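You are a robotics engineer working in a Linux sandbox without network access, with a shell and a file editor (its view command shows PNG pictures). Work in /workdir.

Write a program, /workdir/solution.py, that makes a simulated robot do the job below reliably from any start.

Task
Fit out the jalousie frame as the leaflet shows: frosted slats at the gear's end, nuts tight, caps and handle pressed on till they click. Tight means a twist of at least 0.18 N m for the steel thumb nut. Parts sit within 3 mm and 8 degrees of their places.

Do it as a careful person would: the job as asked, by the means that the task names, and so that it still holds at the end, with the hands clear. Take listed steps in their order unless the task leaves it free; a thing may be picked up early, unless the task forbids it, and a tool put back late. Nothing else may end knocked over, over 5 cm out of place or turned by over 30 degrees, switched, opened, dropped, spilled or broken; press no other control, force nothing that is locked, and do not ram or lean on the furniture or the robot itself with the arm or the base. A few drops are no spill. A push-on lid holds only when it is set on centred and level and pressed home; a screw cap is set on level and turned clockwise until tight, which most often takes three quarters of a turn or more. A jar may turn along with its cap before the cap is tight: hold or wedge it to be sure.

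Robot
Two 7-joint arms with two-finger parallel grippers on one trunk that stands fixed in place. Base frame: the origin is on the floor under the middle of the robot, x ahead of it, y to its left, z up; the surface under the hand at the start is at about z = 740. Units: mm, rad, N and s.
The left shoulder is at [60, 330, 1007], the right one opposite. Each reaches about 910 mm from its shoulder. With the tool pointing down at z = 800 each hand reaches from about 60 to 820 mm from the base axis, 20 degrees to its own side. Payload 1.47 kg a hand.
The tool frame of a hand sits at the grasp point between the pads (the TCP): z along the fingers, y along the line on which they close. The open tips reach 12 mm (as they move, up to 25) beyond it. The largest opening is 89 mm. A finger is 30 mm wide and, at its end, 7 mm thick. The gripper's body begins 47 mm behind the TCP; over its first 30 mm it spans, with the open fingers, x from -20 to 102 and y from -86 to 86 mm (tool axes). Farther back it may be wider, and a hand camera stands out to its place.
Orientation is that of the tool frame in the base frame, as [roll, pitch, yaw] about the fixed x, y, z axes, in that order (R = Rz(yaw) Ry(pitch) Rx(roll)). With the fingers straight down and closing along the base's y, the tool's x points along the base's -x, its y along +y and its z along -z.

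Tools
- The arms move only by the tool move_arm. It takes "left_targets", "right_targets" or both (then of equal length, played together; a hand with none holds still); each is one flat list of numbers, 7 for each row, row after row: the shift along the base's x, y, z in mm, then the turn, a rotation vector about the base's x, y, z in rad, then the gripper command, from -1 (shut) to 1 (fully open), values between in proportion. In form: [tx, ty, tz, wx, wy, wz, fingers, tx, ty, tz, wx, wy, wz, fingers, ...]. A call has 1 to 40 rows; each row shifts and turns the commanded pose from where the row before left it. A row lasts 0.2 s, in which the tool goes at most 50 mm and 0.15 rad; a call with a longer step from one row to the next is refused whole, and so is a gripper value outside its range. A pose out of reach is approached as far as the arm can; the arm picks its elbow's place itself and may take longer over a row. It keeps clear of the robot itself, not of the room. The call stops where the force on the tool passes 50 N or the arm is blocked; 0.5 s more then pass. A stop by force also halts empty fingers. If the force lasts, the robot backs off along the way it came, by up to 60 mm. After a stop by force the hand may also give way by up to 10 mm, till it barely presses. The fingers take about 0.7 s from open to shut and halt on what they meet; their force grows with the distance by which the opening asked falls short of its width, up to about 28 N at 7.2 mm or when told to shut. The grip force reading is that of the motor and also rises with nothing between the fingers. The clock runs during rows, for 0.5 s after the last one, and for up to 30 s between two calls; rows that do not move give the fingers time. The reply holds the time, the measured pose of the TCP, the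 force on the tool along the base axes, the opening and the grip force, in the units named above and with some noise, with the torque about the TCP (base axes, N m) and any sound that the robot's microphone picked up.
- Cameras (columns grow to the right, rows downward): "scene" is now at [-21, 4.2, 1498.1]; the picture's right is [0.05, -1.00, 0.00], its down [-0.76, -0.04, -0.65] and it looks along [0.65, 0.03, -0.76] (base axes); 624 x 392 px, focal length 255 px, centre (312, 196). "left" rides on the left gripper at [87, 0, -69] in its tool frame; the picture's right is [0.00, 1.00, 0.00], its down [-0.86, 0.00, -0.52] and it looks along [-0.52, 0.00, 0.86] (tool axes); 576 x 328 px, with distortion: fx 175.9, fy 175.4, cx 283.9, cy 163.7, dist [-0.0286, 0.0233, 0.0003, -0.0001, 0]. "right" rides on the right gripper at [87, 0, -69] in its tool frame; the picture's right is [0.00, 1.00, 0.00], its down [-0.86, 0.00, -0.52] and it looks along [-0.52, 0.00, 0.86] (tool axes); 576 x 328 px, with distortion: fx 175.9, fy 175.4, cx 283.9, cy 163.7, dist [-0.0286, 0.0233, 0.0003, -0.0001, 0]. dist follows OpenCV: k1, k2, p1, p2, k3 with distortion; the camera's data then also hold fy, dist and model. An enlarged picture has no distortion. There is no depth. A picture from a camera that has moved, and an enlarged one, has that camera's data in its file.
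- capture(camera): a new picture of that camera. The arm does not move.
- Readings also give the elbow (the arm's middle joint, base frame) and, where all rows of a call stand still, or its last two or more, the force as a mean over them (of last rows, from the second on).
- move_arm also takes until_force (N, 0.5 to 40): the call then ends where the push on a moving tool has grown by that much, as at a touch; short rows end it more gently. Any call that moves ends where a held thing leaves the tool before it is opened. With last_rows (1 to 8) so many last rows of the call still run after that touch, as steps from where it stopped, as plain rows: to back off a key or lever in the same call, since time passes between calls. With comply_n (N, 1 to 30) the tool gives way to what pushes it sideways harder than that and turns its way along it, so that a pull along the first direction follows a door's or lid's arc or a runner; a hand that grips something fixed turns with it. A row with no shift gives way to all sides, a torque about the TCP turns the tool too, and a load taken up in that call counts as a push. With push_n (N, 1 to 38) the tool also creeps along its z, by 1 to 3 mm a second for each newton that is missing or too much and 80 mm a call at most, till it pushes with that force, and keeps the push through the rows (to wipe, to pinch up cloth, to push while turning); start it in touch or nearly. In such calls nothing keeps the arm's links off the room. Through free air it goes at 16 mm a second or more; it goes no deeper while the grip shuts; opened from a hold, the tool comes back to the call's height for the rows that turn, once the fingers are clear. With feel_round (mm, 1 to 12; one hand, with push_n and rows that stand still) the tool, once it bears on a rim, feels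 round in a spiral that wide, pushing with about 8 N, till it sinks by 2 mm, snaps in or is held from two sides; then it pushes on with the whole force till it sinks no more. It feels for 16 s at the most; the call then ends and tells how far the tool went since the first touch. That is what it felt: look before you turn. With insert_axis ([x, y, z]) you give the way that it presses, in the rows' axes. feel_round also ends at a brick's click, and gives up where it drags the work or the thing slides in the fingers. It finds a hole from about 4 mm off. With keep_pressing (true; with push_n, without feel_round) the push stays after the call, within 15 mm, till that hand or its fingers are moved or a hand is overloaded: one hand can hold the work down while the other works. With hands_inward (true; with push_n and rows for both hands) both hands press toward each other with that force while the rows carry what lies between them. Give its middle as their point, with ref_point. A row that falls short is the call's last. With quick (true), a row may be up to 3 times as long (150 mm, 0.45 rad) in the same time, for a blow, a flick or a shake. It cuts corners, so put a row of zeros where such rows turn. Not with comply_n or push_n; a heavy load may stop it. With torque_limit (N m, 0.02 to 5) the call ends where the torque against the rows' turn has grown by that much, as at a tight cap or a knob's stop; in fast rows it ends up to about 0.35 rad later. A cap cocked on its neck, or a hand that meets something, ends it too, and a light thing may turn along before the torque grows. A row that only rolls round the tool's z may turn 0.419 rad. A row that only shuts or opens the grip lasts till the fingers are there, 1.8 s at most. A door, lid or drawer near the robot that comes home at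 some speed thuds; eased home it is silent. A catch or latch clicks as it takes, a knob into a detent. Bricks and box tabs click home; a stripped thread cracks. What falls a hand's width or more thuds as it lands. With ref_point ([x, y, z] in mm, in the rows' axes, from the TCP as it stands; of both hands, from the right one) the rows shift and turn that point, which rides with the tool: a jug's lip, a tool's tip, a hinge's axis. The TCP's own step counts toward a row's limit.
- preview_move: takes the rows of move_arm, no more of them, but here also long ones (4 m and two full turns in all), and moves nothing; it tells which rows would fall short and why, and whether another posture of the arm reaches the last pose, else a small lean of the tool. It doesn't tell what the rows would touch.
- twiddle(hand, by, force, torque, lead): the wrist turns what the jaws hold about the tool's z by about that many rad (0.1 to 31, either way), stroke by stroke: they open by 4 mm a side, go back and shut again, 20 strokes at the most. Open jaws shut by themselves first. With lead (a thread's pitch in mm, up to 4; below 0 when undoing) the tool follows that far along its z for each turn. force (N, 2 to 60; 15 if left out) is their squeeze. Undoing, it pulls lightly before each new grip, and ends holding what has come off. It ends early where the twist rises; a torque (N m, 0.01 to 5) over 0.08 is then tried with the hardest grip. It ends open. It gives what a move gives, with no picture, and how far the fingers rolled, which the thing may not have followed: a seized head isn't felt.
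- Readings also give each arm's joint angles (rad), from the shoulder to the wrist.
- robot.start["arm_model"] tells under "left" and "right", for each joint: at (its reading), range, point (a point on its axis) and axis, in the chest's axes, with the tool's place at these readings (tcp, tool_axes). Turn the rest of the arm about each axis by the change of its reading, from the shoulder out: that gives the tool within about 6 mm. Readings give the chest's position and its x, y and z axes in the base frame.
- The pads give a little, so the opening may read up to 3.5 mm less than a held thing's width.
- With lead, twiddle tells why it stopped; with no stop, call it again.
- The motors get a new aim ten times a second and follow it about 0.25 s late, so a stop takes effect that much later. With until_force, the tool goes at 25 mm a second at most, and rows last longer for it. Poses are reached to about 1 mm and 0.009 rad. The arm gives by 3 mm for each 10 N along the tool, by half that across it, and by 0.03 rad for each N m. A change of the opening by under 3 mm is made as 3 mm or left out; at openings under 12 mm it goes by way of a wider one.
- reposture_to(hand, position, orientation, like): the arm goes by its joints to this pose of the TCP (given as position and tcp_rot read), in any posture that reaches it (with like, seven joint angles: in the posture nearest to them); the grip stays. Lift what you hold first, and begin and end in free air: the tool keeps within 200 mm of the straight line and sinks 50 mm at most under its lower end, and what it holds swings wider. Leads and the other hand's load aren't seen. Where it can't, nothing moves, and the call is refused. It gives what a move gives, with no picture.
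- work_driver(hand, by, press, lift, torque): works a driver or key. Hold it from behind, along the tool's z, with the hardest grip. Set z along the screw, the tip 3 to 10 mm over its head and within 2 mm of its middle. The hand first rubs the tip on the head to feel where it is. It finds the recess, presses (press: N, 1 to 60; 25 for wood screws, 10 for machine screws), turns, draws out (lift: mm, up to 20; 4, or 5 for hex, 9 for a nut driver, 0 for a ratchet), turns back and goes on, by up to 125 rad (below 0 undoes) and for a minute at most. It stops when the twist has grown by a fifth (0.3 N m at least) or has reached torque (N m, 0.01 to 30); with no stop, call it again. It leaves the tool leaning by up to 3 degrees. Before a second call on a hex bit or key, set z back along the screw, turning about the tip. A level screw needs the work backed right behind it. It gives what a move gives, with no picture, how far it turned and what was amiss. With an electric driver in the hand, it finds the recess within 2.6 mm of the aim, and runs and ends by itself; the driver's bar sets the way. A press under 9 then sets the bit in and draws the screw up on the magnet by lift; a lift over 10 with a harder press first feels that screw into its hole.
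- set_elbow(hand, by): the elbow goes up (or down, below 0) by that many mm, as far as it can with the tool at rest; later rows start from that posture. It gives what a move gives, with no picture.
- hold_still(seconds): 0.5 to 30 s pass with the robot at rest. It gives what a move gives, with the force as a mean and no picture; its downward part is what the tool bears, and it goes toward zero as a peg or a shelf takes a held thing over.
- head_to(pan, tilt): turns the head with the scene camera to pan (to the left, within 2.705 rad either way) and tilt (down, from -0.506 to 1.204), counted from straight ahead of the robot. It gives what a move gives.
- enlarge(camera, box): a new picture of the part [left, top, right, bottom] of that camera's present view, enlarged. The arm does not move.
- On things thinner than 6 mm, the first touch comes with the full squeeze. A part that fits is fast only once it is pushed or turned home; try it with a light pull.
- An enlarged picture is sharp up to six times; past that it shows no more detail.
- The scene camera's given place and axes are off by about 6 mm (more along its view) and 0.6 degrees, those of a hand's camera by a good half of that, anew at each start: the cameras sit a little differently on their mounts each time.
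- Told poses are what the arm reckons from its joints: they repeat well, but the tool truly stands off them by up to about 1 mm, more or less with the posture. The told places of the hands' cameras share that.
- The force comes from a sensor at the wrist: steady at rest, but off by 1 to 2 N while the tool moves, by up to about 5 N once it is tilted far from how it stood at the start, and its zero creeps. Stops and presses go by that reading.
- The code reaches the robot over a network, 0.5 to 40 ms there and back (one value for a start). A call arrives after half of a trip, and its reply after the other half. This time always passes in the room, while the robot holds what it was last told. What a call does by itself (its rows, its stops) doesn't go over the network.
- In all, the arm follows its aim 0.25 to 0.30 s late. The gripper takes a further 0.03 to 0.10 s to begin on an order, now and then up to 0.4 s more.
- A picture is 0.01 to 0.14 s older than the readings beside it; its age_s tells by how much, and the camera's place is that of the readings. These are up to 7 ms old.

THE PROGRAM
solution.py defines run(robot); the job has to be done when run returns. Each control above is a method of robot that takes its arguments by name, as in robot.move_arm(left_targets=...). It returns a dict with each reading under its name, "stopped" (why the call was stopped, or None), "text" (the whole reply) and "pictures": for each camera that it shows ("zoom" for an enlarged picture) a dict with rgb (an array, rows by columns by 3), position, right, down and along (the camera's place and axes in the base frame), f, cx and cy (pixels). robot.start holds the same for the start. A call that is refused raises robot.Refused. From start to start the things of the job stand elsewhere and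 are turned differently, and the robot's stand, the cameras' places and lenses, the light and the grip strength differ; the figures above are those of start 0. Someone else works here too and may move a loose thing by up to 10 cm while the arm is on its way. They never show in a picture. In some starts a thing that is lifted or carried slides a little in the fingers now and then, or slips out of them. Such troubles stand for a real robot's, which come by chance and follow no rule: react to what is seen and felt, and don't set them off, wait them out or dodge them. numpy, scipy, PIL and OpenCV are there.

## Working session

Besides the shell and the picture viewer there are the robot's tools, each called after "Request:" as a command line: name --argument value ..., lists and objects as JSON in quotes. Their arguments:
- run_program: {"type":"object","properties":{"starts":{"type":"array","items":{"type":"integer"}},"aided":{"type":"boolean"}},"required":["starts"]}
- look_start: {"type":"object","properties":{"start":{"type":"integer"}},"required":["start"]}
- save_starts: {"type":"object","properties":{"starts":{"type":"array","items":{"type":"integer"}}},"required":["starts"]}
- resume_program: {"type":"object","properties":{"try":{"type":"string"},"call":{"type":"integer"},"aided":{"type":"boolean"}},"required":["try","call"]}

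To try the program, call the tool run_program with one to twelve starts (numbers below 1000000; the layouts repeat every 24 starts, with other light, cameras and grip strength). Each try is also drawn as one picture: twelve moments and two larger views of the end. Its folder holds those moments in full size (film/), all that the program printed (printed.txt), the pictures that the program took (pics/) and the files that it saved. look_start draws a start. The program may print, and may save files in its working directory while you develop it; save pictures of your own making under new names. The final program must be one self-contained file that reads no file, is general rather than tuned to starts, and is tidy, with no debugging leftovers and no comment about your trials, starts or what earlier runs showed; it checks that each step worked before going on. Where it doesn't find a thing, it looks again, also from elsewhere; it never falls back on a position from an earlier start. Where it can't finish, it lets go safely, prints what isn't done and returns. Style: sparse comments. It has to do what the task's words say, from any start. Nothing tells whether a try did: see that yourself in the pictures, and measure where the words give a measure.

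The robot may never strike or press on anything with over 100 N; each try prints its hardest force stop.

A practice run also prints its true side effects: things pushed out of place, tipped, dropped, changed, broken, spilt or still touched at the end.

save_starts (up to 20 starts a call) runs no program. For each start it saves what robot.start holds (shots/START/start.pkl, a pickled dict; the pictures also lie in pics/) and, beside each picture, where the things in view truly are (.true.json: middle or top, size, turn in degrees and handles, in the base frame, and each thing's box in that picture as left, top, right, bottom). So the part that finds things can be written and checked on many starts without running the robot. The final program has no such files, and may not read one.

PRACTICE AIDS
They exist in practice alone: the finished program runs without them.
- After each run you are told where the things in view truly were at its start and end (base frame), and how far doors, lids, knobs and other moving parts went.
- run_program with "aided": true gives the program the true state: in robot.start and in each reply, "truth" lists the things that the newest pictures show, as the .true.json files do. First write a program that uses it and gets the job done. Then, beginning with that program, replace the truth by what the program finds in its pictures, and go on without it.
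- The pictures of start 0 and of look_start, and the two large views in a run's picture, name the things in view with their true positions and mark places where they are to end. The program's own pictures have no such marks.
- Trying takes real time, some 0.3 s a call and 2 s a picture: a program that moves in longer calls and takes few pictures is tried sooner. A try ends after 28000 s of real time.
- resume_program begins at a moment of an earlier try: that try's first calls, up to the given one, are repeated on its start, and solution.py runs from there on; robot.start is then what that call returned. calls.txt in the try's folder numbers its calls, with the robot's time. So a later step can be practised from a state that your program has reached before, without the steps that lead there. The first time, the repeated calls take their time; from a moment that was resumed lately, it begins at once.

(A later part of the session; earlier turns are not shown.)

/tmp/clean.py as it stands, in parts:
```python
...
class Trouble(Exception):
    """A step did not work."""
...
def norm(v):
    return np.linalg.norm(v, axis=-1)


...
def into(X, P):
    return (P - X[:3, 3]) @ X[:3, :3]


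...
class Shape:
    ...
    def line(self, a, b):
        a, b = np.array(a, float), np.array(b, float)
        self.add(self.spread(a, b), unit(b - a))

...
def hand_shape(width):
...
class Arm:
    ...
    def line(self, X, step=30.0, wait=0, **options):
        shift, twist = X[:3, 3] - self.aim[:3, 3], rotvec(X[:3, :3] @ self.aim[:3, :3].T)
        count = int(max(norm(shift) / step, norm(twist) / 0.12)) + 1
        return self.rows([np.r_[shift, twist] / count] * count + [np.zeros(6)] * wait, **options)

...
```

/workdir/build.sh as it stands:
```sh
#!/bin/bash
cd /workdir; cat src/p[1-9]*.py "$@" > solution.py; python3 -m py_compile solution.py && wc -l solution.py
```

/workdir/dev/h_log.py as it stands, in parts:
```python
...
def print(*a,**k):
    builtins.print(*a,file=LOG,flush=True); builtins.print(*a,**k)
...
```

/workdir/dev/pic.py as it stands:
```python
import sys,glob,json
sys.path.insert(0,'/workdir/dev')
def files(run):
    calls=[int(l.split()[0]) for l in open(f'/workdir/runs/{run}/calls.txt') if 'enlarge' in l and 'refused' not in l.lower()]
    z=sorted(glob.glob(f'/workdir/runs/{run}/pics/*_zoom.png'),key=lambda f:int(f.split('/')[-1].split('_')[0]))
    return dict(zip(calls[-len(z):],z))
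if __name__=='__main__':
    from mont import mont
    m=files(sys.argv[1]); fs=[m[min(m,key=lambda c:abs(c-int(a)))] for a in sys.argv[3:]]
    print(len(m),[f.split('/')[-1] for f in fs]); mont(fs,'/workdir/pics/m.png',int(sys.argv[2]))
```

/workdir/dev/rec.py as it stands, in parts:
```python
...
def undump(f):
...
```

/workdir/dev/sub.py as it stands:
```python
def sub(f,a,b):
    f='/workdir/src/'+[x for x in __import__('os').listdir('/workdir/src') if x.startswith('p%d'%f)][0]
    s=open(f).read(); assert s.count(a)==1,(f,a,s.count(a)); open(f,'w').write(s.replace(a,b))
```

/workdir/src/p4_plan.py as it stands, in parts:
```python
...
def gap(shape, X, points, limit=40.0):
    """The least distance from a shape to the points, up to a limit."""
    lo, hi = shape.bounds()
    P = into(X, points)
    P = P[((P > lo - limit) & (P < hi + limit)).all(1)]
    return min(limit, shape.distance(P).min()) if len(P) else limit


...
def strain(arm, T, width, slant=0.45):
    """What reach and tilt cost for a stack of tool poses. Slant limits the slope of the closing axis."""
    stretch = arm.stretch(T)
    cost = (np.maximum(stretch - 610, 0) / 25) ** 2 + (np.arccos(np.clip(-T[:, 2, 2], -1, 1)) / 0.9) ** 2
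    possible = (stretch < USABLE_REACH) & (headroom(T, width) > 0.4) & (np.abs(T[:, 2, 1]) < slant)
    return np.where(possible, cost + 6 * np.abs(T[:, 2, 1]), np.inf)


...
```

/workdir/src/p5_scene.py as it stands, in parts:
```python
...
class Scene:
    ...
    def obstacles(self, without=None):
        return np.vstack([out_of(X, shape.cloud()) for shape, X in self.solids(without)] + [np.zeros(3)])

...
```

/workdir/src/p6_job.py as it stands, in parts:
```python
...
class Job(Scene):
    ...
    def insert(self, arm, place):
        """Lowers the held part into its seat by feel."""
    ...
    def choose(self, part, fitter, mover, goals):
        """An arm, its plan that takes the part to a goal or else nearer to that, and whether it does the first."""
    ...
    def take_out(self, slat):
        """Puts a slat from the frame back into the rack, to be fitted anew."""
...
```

View /workdir/pics/m.png

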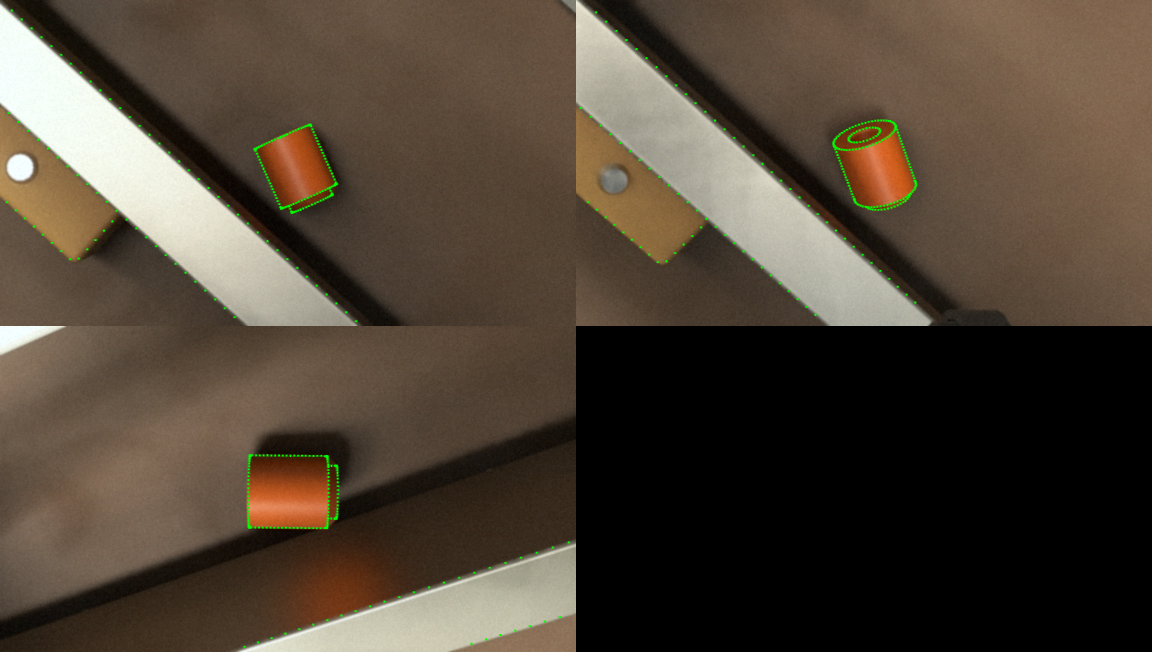

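```bash
cd /workdir && cat > /tmp/e12.py <<'E'
from sub import sub
sub(4,'''        self.turned = self.misses = self.handled = 0
''','''        self.turned = self.misses = self.handled = 0
        self.failed = []
''')
sub(4,'''def posture(arm, T, points):''','''def alike(T, U):
    """Which of a stack of tool poses put the fingers much where U does."""
    return (norm(T[:, :3, 3] - U[:3, 3]) < 4) & (np.abs((T * U)[:, :3, 1:3].sum(1)) > 0.97).all(1)


def posture(arm, T, points):''')
sub(4,'''            a = extras + strain(arm, A, g.width, slant)
''','''            a = extras + strain(arm, A, g.width, slant) + 8 * sum(alike(A, U) for U in part.failed)
''')
sub(6,'''        arm.line(hover, 10)
        raise Trouble(f'the {part.kind} was missed')''','''        part.failed.append(T)
        arm.line(hover, 10)
        raise Trouble(f'the {part.kind} was missed')''')
sub(6,'''            self.take_out(min(walls''','''            part.misses = 0
            self.take_out(min(walls''')
E
PYTHONPATH=dev python3 /tmp/e12.py && ./build.sh dev/h_log.py; cd dev; cat > /tmp/t1.py <<'E'
import sys; sys.path.insert(0,'/workdir/dev')
from rec import *
job,ph,d=undump(glob.glob('/workdir/runs/030_start103/d0367*')[0]); part=job.parts[d['part']]; part.X=d['X']
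for k in range(4):
    t=time.time(); arm,f,final=job.choose(part,job.right,job.right,None); T=f[2].T; print(arm.side,round(f[0],1),f[1].width,into(job.frame,T[:3,3]),T[:3,1],T[:3,2],f[2].slack,gap(hand_shape(f[1].width+f[2].slack),T,job.obstacles(part)),time.time()-t); part.failed.append(T)
E
OMP_NUM_THREADS=1 python3 /tmp/t1.py
```

```text
2056 solution.py
right 7.1 18 [-99.34  27.93  28.62] [-0.41 -0.91  0.  ] [-0. -0. -1.] 12 1.7080576803488725 2.2341222763061523
right 15.1 18 [-99.34  27.93  28.62] [-0.41 -0.91  0.  ] [-0. -0. -1.] 12 1.7080576803488725 1.1529948711395264
right 23.1 18 [-99.34  27.93  28.62] [-0.41 -0.91  0.  ] [-0. -0. -1.] 12 1.7080576803488725 1.1672227382659912
right 31.1 18 [-99.34  27.93  28.62] [-0.41 -0.91  0.  ] [-0. -0. -1.] 12 1.7080576803488725 1.2004883289337158
```

```bash
cd /workdir && wc -l src/*.py && grep -n "failed\|alike" src/*.py
```

```text
   351 src/p1_geom.py
   440 src/p2_vision.py
   207 src/p3_arm.py
   241 src/p4_plan.py
   323 src/p5_scene.py
   468 src/p6_job.py
  2030 total
src/p4_plan.py:10:        self.failed = []
src/p4_plan.py:149:def alike(T, U):
src/p4_plan.py:203:            a = extras + strain(arm, A, g.width, slant) + 8 * sum(alike(A, U) for U in part.failed)
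src/p6_job.py:66:        part.failed.append(T)
src/p6_job.py:166:        """Holds the shut fingertips over a part, not in a pose that has failed. Returns the pose that touches it."""
```

```bash
cd /workdir && cat src/p5*.py
```

```text
# Moving about and finding things

SPANS = {'slat': 430, 'bar': 380, 'housing': 190, 'cap': 140, 'spindle': 150, 'nut': 140, 'handle': 150}
LIKELY, SURE, CERTAIN = 0.2, 0.45, 0.55
# The part of the table that is searched, seen from the frame.
BENCH_MIDDLE, BENCH_HALF = np.array([-15.0, -20, 0]), np.array([410, 680])
# Where a rack and a board hold the long parts.
STORES = [('slat', 'rack', (x, 0, 49.5)) for x in SLOTS] + [('bar', 'board', (0, y, 20.5)) for y in (26, 78)]


class Scene:
    """The robot and what it knows of the things on the table."""

    def __init__(self, robot):
        self.link = Link(robot)
        self.arms = self.left, self.right = Arm(self.link, 'left'), Arm(self.link, 'right')
        self.head, self.optics, self.lens = *camera_of(robot.start['pictures']['scene']), Lens()
        self.fixtures, self.parts, self.doubts, self.dropped, self.waiting = {}, [], [], set(), []

    @property
    def frame(self):
        return self.fixtures['frame'][1]

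    def inside(self, place, half=(140, 160)):
        return (np.abs(into(self.frame, place)[:2]) < half).all()

    def other(self, arm):
        return self.right if arm is self.left else self.left

    def solids(self, without=None):
        return [*self.fixtures.values(), *self.waiting] + [(p.shape, p.X) for p in self.parts if p is not without]

    def obstacles(self, without=None):
        return np.vstack([out_of(X, shape.cloud()) for shape, X in self.solids(without)] + [np.zeros(3)])

    def heights(self, P):
        """The height of what stands firm under each point."""
        z = np.full(len(P), TABLE)
        for shape, X in list(self.fixtures.values()) + [(part.shape, part.X) for part in self.parts if part.fitted]:
            q = into(X, P)[:, :2]
            for lo, hi in shape.boxes if shape is not LEAFLET else ():
                z = np.maximum(z, (X[2, 3] + hi[2]) * ((q > lo[:2]) & (q < hi[:2])).all(1))
            for x, y, _, top, r in shape.rods:
                z = np.maximum(z, (X[2, 3] + top) * (norm(q - (x, y)) < r) * (r > 10))
        return z

    def travel(self, arm, T, q):
        """Takes the tool to T, over whatever stands in between."""
        points, home = self.obstacles(arm.part), arm.solve(arm.home)
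        for z, by_home in ((870, False), (910, False), (960, False), (1030, False), (1030, True)):
            A, B = raised(arm, arm.aim, z), raised(arm, T, z)
            qa, qb = arm.solve(A, arm.joints) if z > arm.aim[2, 3] else arm.joints, arm.solve(B, q)
            stops = [qa, home, qb] if by_home else [qa, qb]
            if qa is not None and qb is not None and all(passable(arm, a, b, points) for a, b in zip(stops, stops[1:])):
                break
        else:
            raise Trouble('there is no free way')
        stopped = (z > arm.aim[2, 3] and arm.line(A) or by_home and arm.jump(arm.home, home)
                   or arm.jump(B, qb) or z > T[2, 3] and arm.line(T, 15))
        if stopped:
            raise Trouble(stopped)

    def park(self, arm):
        if norm(arm.X[:3, 3] - arm.home[:3, 3]) > 20:
            try:
                self.travel(arm, arm.home, arm.solve(arm.home))
            except Trouble:
                if arm.line(raised(arm, arm.aim, 980), 10, until_force=15) or arm.jump(arm.home, arm.solve(arm.home)):
                    raise

    def overview(self, target, span):
        """A scene picture about span mm wide."""
        picture = self.link.enlarge('scene', self.optics, into(self.head, np.array(target, float)), span)
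        return Photo(picture, self.lens, self.left.bulk() + self.right.bulk())

    def look(self, arm, target, offset, span, yaws=(0, -40, 40, -90, 90, -140, 140)):
        """A hand picture about span mm wide, from about offset (outward, leftward, up) of the target."""
        self.park(self.other(arm))
        if arm.width < 80:
            arm.open_to(89)
        out = unit((target - arm.shoulder) * [1, 1, 0])
        start = target + offset[0] * out + offset[1] * np.cross(EZ, out) + offset[2] * EZ
        if self.inside(target, 122) and target[2] < TABLE + 30:
            # Between the slats the sight is free only along them.
            start = target + offset[1] * self.frame[:3, 1] + offset[2] * EZ
        points, options = self.obstacles(), []
        for back, up, yaw, lean in itertools.product(range(0, 281, 40), (0, 40, 90), yaws, (31, 15, 0, 45, -15)):
            eye = start - back * out + up * EZ
            R = pointing(np.arctan2(out[1], out[0]) + yaw * DEG, lean * DEG)
            T, ray = pose(eye - R @ LENS_AT, R), unit(target - eye) @ R
            if arm.stretch(T) < 630 and abs(ray[1]) < 0.6 and -0.62 < ray[0] < 0.1:
                options.append((back / 40 + up / 40 + abs(yaw - yaws[0]) / 60 + 2 * angle(ray, LENS_ALONG), T))
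        for _, T in sorted(options, key=lambda o: o[0])[:150]:
            q = posture(arm, T, points)
            if q is not None and free_room(arm, q, points) > 28:
                self.travel(arm, T, q)
                return arm.photo(target, span)
        raise Trouble('there is no place to look from')

    def find_frame(self):
        for span in (1050, 1500, 800):
            photo = self.overview([700, 50, 800], span)
            turns = [(turn(yaw * DEG * EZ), TABLE) for yaw in np.arange(-12, 13, 1.5)]
            F = Sheet([photo], [670, 40, 775], span / 5, 3, 300).search(BARE_FRAME, turns)[0][1]
            F = refine(BARE_FRAME, F, [photo], [8, 8, 0.1], [0.01, 0.01, 0.05], (9, 6, 4, 3))
            if agreement(BARE_FRAME, F, [photo]) > 0.25:
                self.fixtures['frame'] = FRAME, pose(F[:3, 3], turn(rotvec(F[:3, :3]) * EZ))
                self.find_leaflet(photo)
                return photo
        raise Trouble('the frame is not to be seen')

    def find_leaflet(self, photo):
        leans = [(self.frame[:3, :3] @ turn(yaw * DEG * EZ) @ turn(0.5 * EY), TABLE) for yaw in range(-20, 21, 2)]
        sheet = Sheet([photo], out_of(self.frame, 210 * EX), [60, 120], 3, 620)
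        X = sheet.search(LEAFLET, leans)[0][1]
        self.fixtures['leaflet'] = LEAFLET, refine(LEAFLET, X, [photo], [8, 8, 0.5], 0.03, (9, 6, 4, 3))

    def calibrate(self, arm, height):
        """Finds the frame as this arm reckons it, and how its camera sits. Tells whether that worked."""
        middle, photos = out_of(self.frame, np.array([0, 15.0 * arm.sign, 35])), []
        for offset, yaws in (((0, 0, 30), (0,)), ((-110, 0, 0), (140, 110, 90)), ((-110, 0, 0), (-140, -110, -90)),
                             ((-60, 120, -10), (60, 30)), ((-60, -120, -10), (-60, -30))):
            with contextlib.suppress(Trouble):
                photos.append(self.look(arm, middle, offset + height * EZ, 620, yaws))
        if len(photos) < 3:
            return False
        arm.lens.error[:] = 0
        turns = [(turn(yaw * DEG * EZ) @ self.frame[:3, :3], TABLE) for yaw in range(-3, 4)]
        F = Sheet(photos[:1], self.frame[:3, 3] + 35 * EZ, 30, 2, 300).search(BARE_FRAME, turns)[0][1]
        for shape, reaches in ((BARE_FRAME, (14, 12, 9, 7, 5, 4)), (FRAME, (3, 3, 2, 2, 2, 2))):
            F = refine(shape, F, photos, [10, 10, 0.3], [1e-4, 1e-4, 0.03], reaches, lens=arm.lens)
        arm.frame = F
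        arm.lens.balance(photos, F)
        self.note('calibrate', arm.side, agreement(FRAME, F, photos), F[:3, 3], arm.lens.error, arm.lens.grey)
        return agreement(FRAME, F, photos) > 0.5

    def get_bearings(self):
        """Finds the frame, and by it the errors of the three cameras."""
        for arm in self.arms:
            self.park(arm)
        photo = self.find_frame()
        for arm in self.arms:
            if not any(self.calibrate(arm, height) for height in (260, 220, 310)):
                raise Trouble(f'the {arm.side} camera does not make out the frame')
        seen, F = self.frame, self.right.frame
        self.fixtures['frame'] = FRAME, F
        self.lens.error[3:] = rotvec(swing(into(photo.told, seen[:3, 3]), into(photo.told, F[:3, 3])))
        refine(BARE_FRAME, F, [photo], 0.1, 1e-4, (12, 9, 7, 5, 4, 3, 3), lens=self.lens)
        self.lens.balance([photo], F)
        self.find_leaflet(photo)

    def lacks(self, kind, score=SURE):
        return sum(part.kind == kind and part.score > score for part in self.parts) < COUNTS[kind]

    def doubt(self, kind, place):
        """How often such a part was looked for here in vain."""
        return sum(k == kind and norm((P - place)[:2]) < 20 for k, P in self.doubts)

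    def possible(self, part, solids):
        on_bench = (np.abs(into(self.frame, part.place) - BENCH_MIDDLE)[:2] < BENCH_HALF + 15).all()
        floats = lowest(part.kind, part.X) > np.median(self.heights(part.points)) + 10
        return (on_bench and (part.kind in LONG or part.handled or not floats)
                and not any(runs_into(part.kind, part.X, *solid) for solid in solids if solid[0] is not FINE['spindle']))

    def identify(self, kind, photos, near, within):
        """Lists a part of this kind near a pose, if it explains the picture better than what is listed."""
        photos = squarest(photos, near[:3, 3])
        blockers = list(self.fixtures.values()) + [(p.shape, p.X) for p in self.parts if p.fitted or p.bulky]
        score, X = pinpoint(kind, photos, near, self.heights, blockers, kind in self.dropped, within)
        part = Part(kind, X, score * 0.5 ** self.doubt(kind, X[:3, 3]))
        if kind == 'slat':
            part.frosted = frosted(X, photos, blockers) if part.slotted else any(p.lost and p.frosted for p in self.parts)
        else:
            part.score *= min(1, photos[0].shows(part.points, blockers).mean() / 0.6)
        if kind == 'nut':
            part.score *= min(0.6 + 1.5 * max(novelty(X, photos), novelty(near, photos)), 1.15)
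        twins = [p for p in self.parts if (runs_into(kind, X, p.shape, p.X) or runs_into(p.kind, p.X, part.shape, X))
                 and not (p.fitted and p.kind == 'spindle')]
        beaten = any(p.fitted or p.score >= part.score for p in twins)
        self.note('  identify', kind, round(score, 2), round(part.score, 2), X[:3, 3], round(part.tilt / DEG), part.frosted, beaten)
        if part.score > LIKELY and not beaten and self.possible(part, self.fixtures.values()):
            self.parts = [p for p in self.parts if p not in twins] + [part]
            spare = sorted((p for p in self.parts if p.kind == kind), key=lambda p: -p.score)[COUNTS[kind]:]
            self.parts = [p for p in self.parts if p not in spare]

    def find_fixtures(self, photos, middle, half):
        """Finds the board and the rack, unless they are still where they were."""
        blockers = [self.fixtures['frame'], self.fixtures['leaflet']]
        filled = SLOTS * (not any(part.kind == 'slat' and part.fitted for part in self.parts))
        for name, shape, model in (('board', BOARD, BOARD), ('rack', RACK, rack_shape(3, filled))):
            if name not in self.fixtures or agreement(model, self.fixtures[name][1], photos, blockers) < SURE:
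                score, X = locate(model, photos, middle, half, blockers)
                self.note('fixture', name, round(score, 2), X[:3, 3], rotvec(X[:3, :3])[2] / DEG)
                if score > SURE:
                    self.fixtures[name] = shape, X

    def scan(self, photos, middle, half, on_frame=False):
        """Lists the missing parts that pictures from one viewpoint show in an area."""
        for kind, name, place in STORES:
            if name in self.fixtures and self.lacks(kind):
                near = self.fixtures[name][1] @ pose(place)
                if all(norm(part.place - near[:3, 3]) > 25 for part in self.parts):
                    self.identify(kind, photos, near, 12 * (kind == 'bar'))
        known = lambda: [(BOARD_TRIM if shape is BOARD else shape, X) for shape, X in self.fixtures.values()
                         if shape is not FRAME or not on_frame] + [
                            (part.shape, part.X) for part in self.parts if part.score > CERTAIN or part.bulky]
        for kind in filter(self.lacks, {'bar'} | {part.kind for part in self.parts if part.lost}):
            sheet = Sheet(photos, middle + 10 * EZ, half, 1.6, 130, known())
            for _, X in distinct(sheet.search(FINE[kind], attitudes(kind, TABLE, kind in self.dropped), 3), 10, 20):
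                if self.lacks(kind):
                    self.identify(kind, photos, self.landed(X, sheet.eye), 25)
        sheet = Sheet(photos, middle, half, 1.5, 0, known())
        for _, place in sheet.clutter()[:80]:
            near = self.landed(pose(place), sheet.eye)
            ray = np.array([along_ray(near, sheet.eye, near[2, 3] + z)[:3, 3] for z in range(-12, 48, 4)])
            if all(gap(part.shape, part.X, ray) > 12 for part in self.parts if part.score > CERTAIN):
                patch = near[:3, 3] + np.mgrid[-20:21:2, -20:21:2, 0:1].reshape(3, -1).T
                rgb = colours(patch, squarest(photos, near[:3, 3]), known())
                for kind in COUNTS:
                    if kind not in LONG and self.lacks(kind, CERTAIN) and hues(kind, rgb).mean() > 0.03:
                        self.identify(kind, photos, near, 45 if kind == 'housing' else 32)

    def landed(self, X, eye):
        """X moved along the line of sight to just above what lies below."""
        ray = np.array([along_ray(X, eye, TABLE + z)[:3, 3] for z in range(84, 11, -2)])
        return pose(ray[np.argmax(ray[:, 2] < self.heights(ray) + 13)], X[:3, :3])

    def nearer(self, part, arm):
        """The arm, unless the part lies beyond it."""
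        near = norm((part.place - arm.shoulder)[:2]) < 740 or part.place[1] * arm.sign > 0
        return arm if near else self.other(arm)

    def confirm(self):
        """Takes a close look at the doubtful parts. Tells whether all of them are real."""
        count = len(self.parts)
        for part in [p for p in self.parts if p.score < CERTAIN and not p.slotted and not p.lost]:
            with contextlib.suppress(Trouble):
                self.examine(self.nearer(part, self.right), part)
        return len(self.parts) == count

    def lose(self, part):
        """Strikes a part off the list. A long one that has been handled stays, to be hunted for."""
        if part.kind in LONG and (part.handled or part.lost):
            part.lost, part.score = True, SURE
        else:
            self.parts.remove(part)

    def survey(self):
        """Brings the list of parts up to date with the scene camera."""
        for arm in self.arms:
            self.park(arm)
        middle, half = out_of(self.frame, BENCH_MIDDLE), BENCH_HALF
        tiles = [self.overview(middle + [x, y, 0], 520) for x in (-290, -10, 270) for y in (-500, -165, 170, 505)]
        self.find_fixtures(tiles, middle, half)
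        tiles += [self.overview(X[:3, 3], 520) for shape, X in self.fixtures.values() if shape in (BOARD, RACK)]

        def gone(part):
            tile, others = squarest(tiles, part.place), self.solids(part)
            return tile[0].shows(part.points, others).mean() > 0.4 and merit(part.kind, part.X, tile, others) < 0.25

        for part in [p for p in self.parts if not p.fitted and gone(p)]:
            self.lose(part)
        for _ in range(3):
            self.scan(tiles, middle, half)
            self.note('survey', *['\n      %s %.2f %s t%.0f %s' % (p.kind, p.score, p.place, p.tilt / DEG, 'F' * p.frosted)
                                  for p in self.parts if not p.fitted])
            if self.confirm():
                break

    def search(self):
        """Surveys the table. For what is still missing, the hand cameras sweep it."""
        self.survey()
        spots = [(out_of(self.frame, np.array([x, y, 0])), 380) for x in (-280, -40, 200) for y in (-480, -160, 160, 480)]
        spots += [(out_of(self.frame, x * EX), 270) for x in (-30, 30)]
        last = self.doubts[-1][1] if self.doubts else self.frame[:3, 3]
        for spot, height in sorted(spots, key=lambda s: norm(s[0] - last)):
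            if any(map(self.lacks, COUNTS)):
                with contextlib.suppress(Trouble):
                    photo = self.look(self.left if spot[1] > 0 else self.right, spot, (-20, 0, height), 620)
                    if len(self.fixtures) < 4:
                        self.find_fixtures([photo], spot, 230)
                    self.scan([photo], spot, 230, on_frame=True)
                    self.confirm()

    def hunt(self, arm, part):
        """Looks for a long part round the place where it fell."""
        found = [(0.3, part.X)]
        for offsets in (((0, 90, 330), (-110, -90, 320)), ((0, -90, 330), (-110, 90, 320)), ((0, 0, 380), (-200, 0, 300))):
            photos = [self.look(arm, found[0][1][:3, 3], offset, 600) for offset in offsets]
            found = best_first(found + fallen(part.kind, photos, found[0][1][:3, 3], self.solids(part)))
            self.dump('hunt', photos, near=part.X, X=found[0][1], kind=part.kind, score=found[0][0], part=self.parts.index(part))
            self.note('hunt', round(found[0][0], 2), found[0][1][:3, 3], found[0][1][:3, 2])
            if found[0][0] > CERTAIN:
                break
        part.X = found[0][1]

    def examine(self, arm, part):
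        """Finds a part's exact pose from two close pictures, or strikes it off the list."""
        kind, doubt = part.kind, self.doubt(part.kind, part.place)
        if part.lost and part.score < CERTAIN:
            self.hunt(arm, part)
        side = (110 if part.place[1] < arm.shoulder[1] else -110) * (-1) ** (doubt + part.misses)
        photos = [self.look(arm, part.place, offset, SPANS[kind])
                  for offset in ((-10 - 60 * (doubt % 3), 0, 230), (-50, side, 220))]
        others = self.solids(part)
        for photo in photos * part.lost:
            photo.erase(others)
        part.score, X = pinpoint(kind, photos, part.X, self.heights, others, kind in self.dropped, 26 * (not part.lost))
        self.dump('examine', photos, near=part.X, X=X, kind=kind, score=part.score, part=self.parts.index(part))
        self.note('examine', kind, round(part.score, 2), X[:3, 3], X[:3, 3] - part.place, round(angle(X[:3, 2], EZ) / DEG, 1))
        before, part.X = part.X, X @ pose(R=turn(np.pi * EX * (kind in LONG and X[2, 2] < 0)))
        if (part.score < (0.33 if doubt or part.handled else 0.4) or not self.possible(part, others)
                or part.slotted and not part.handled and frosted(X, photos, others) != part.frosted):
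            part.X = before
            self.doubts.append((None if part.handled else kind, part.place))
            # Slats in the rack move together.
            racked = part.slotted and not part.handled
            for p in [p for p in self.parts if p is part or racked and p.slotted and not p.fitted]:
                self.lose(p)
            raise Trouble(f'the {kind} is not where it was')
        part.score = max(part.score, CERTAIN + 0.01)
```

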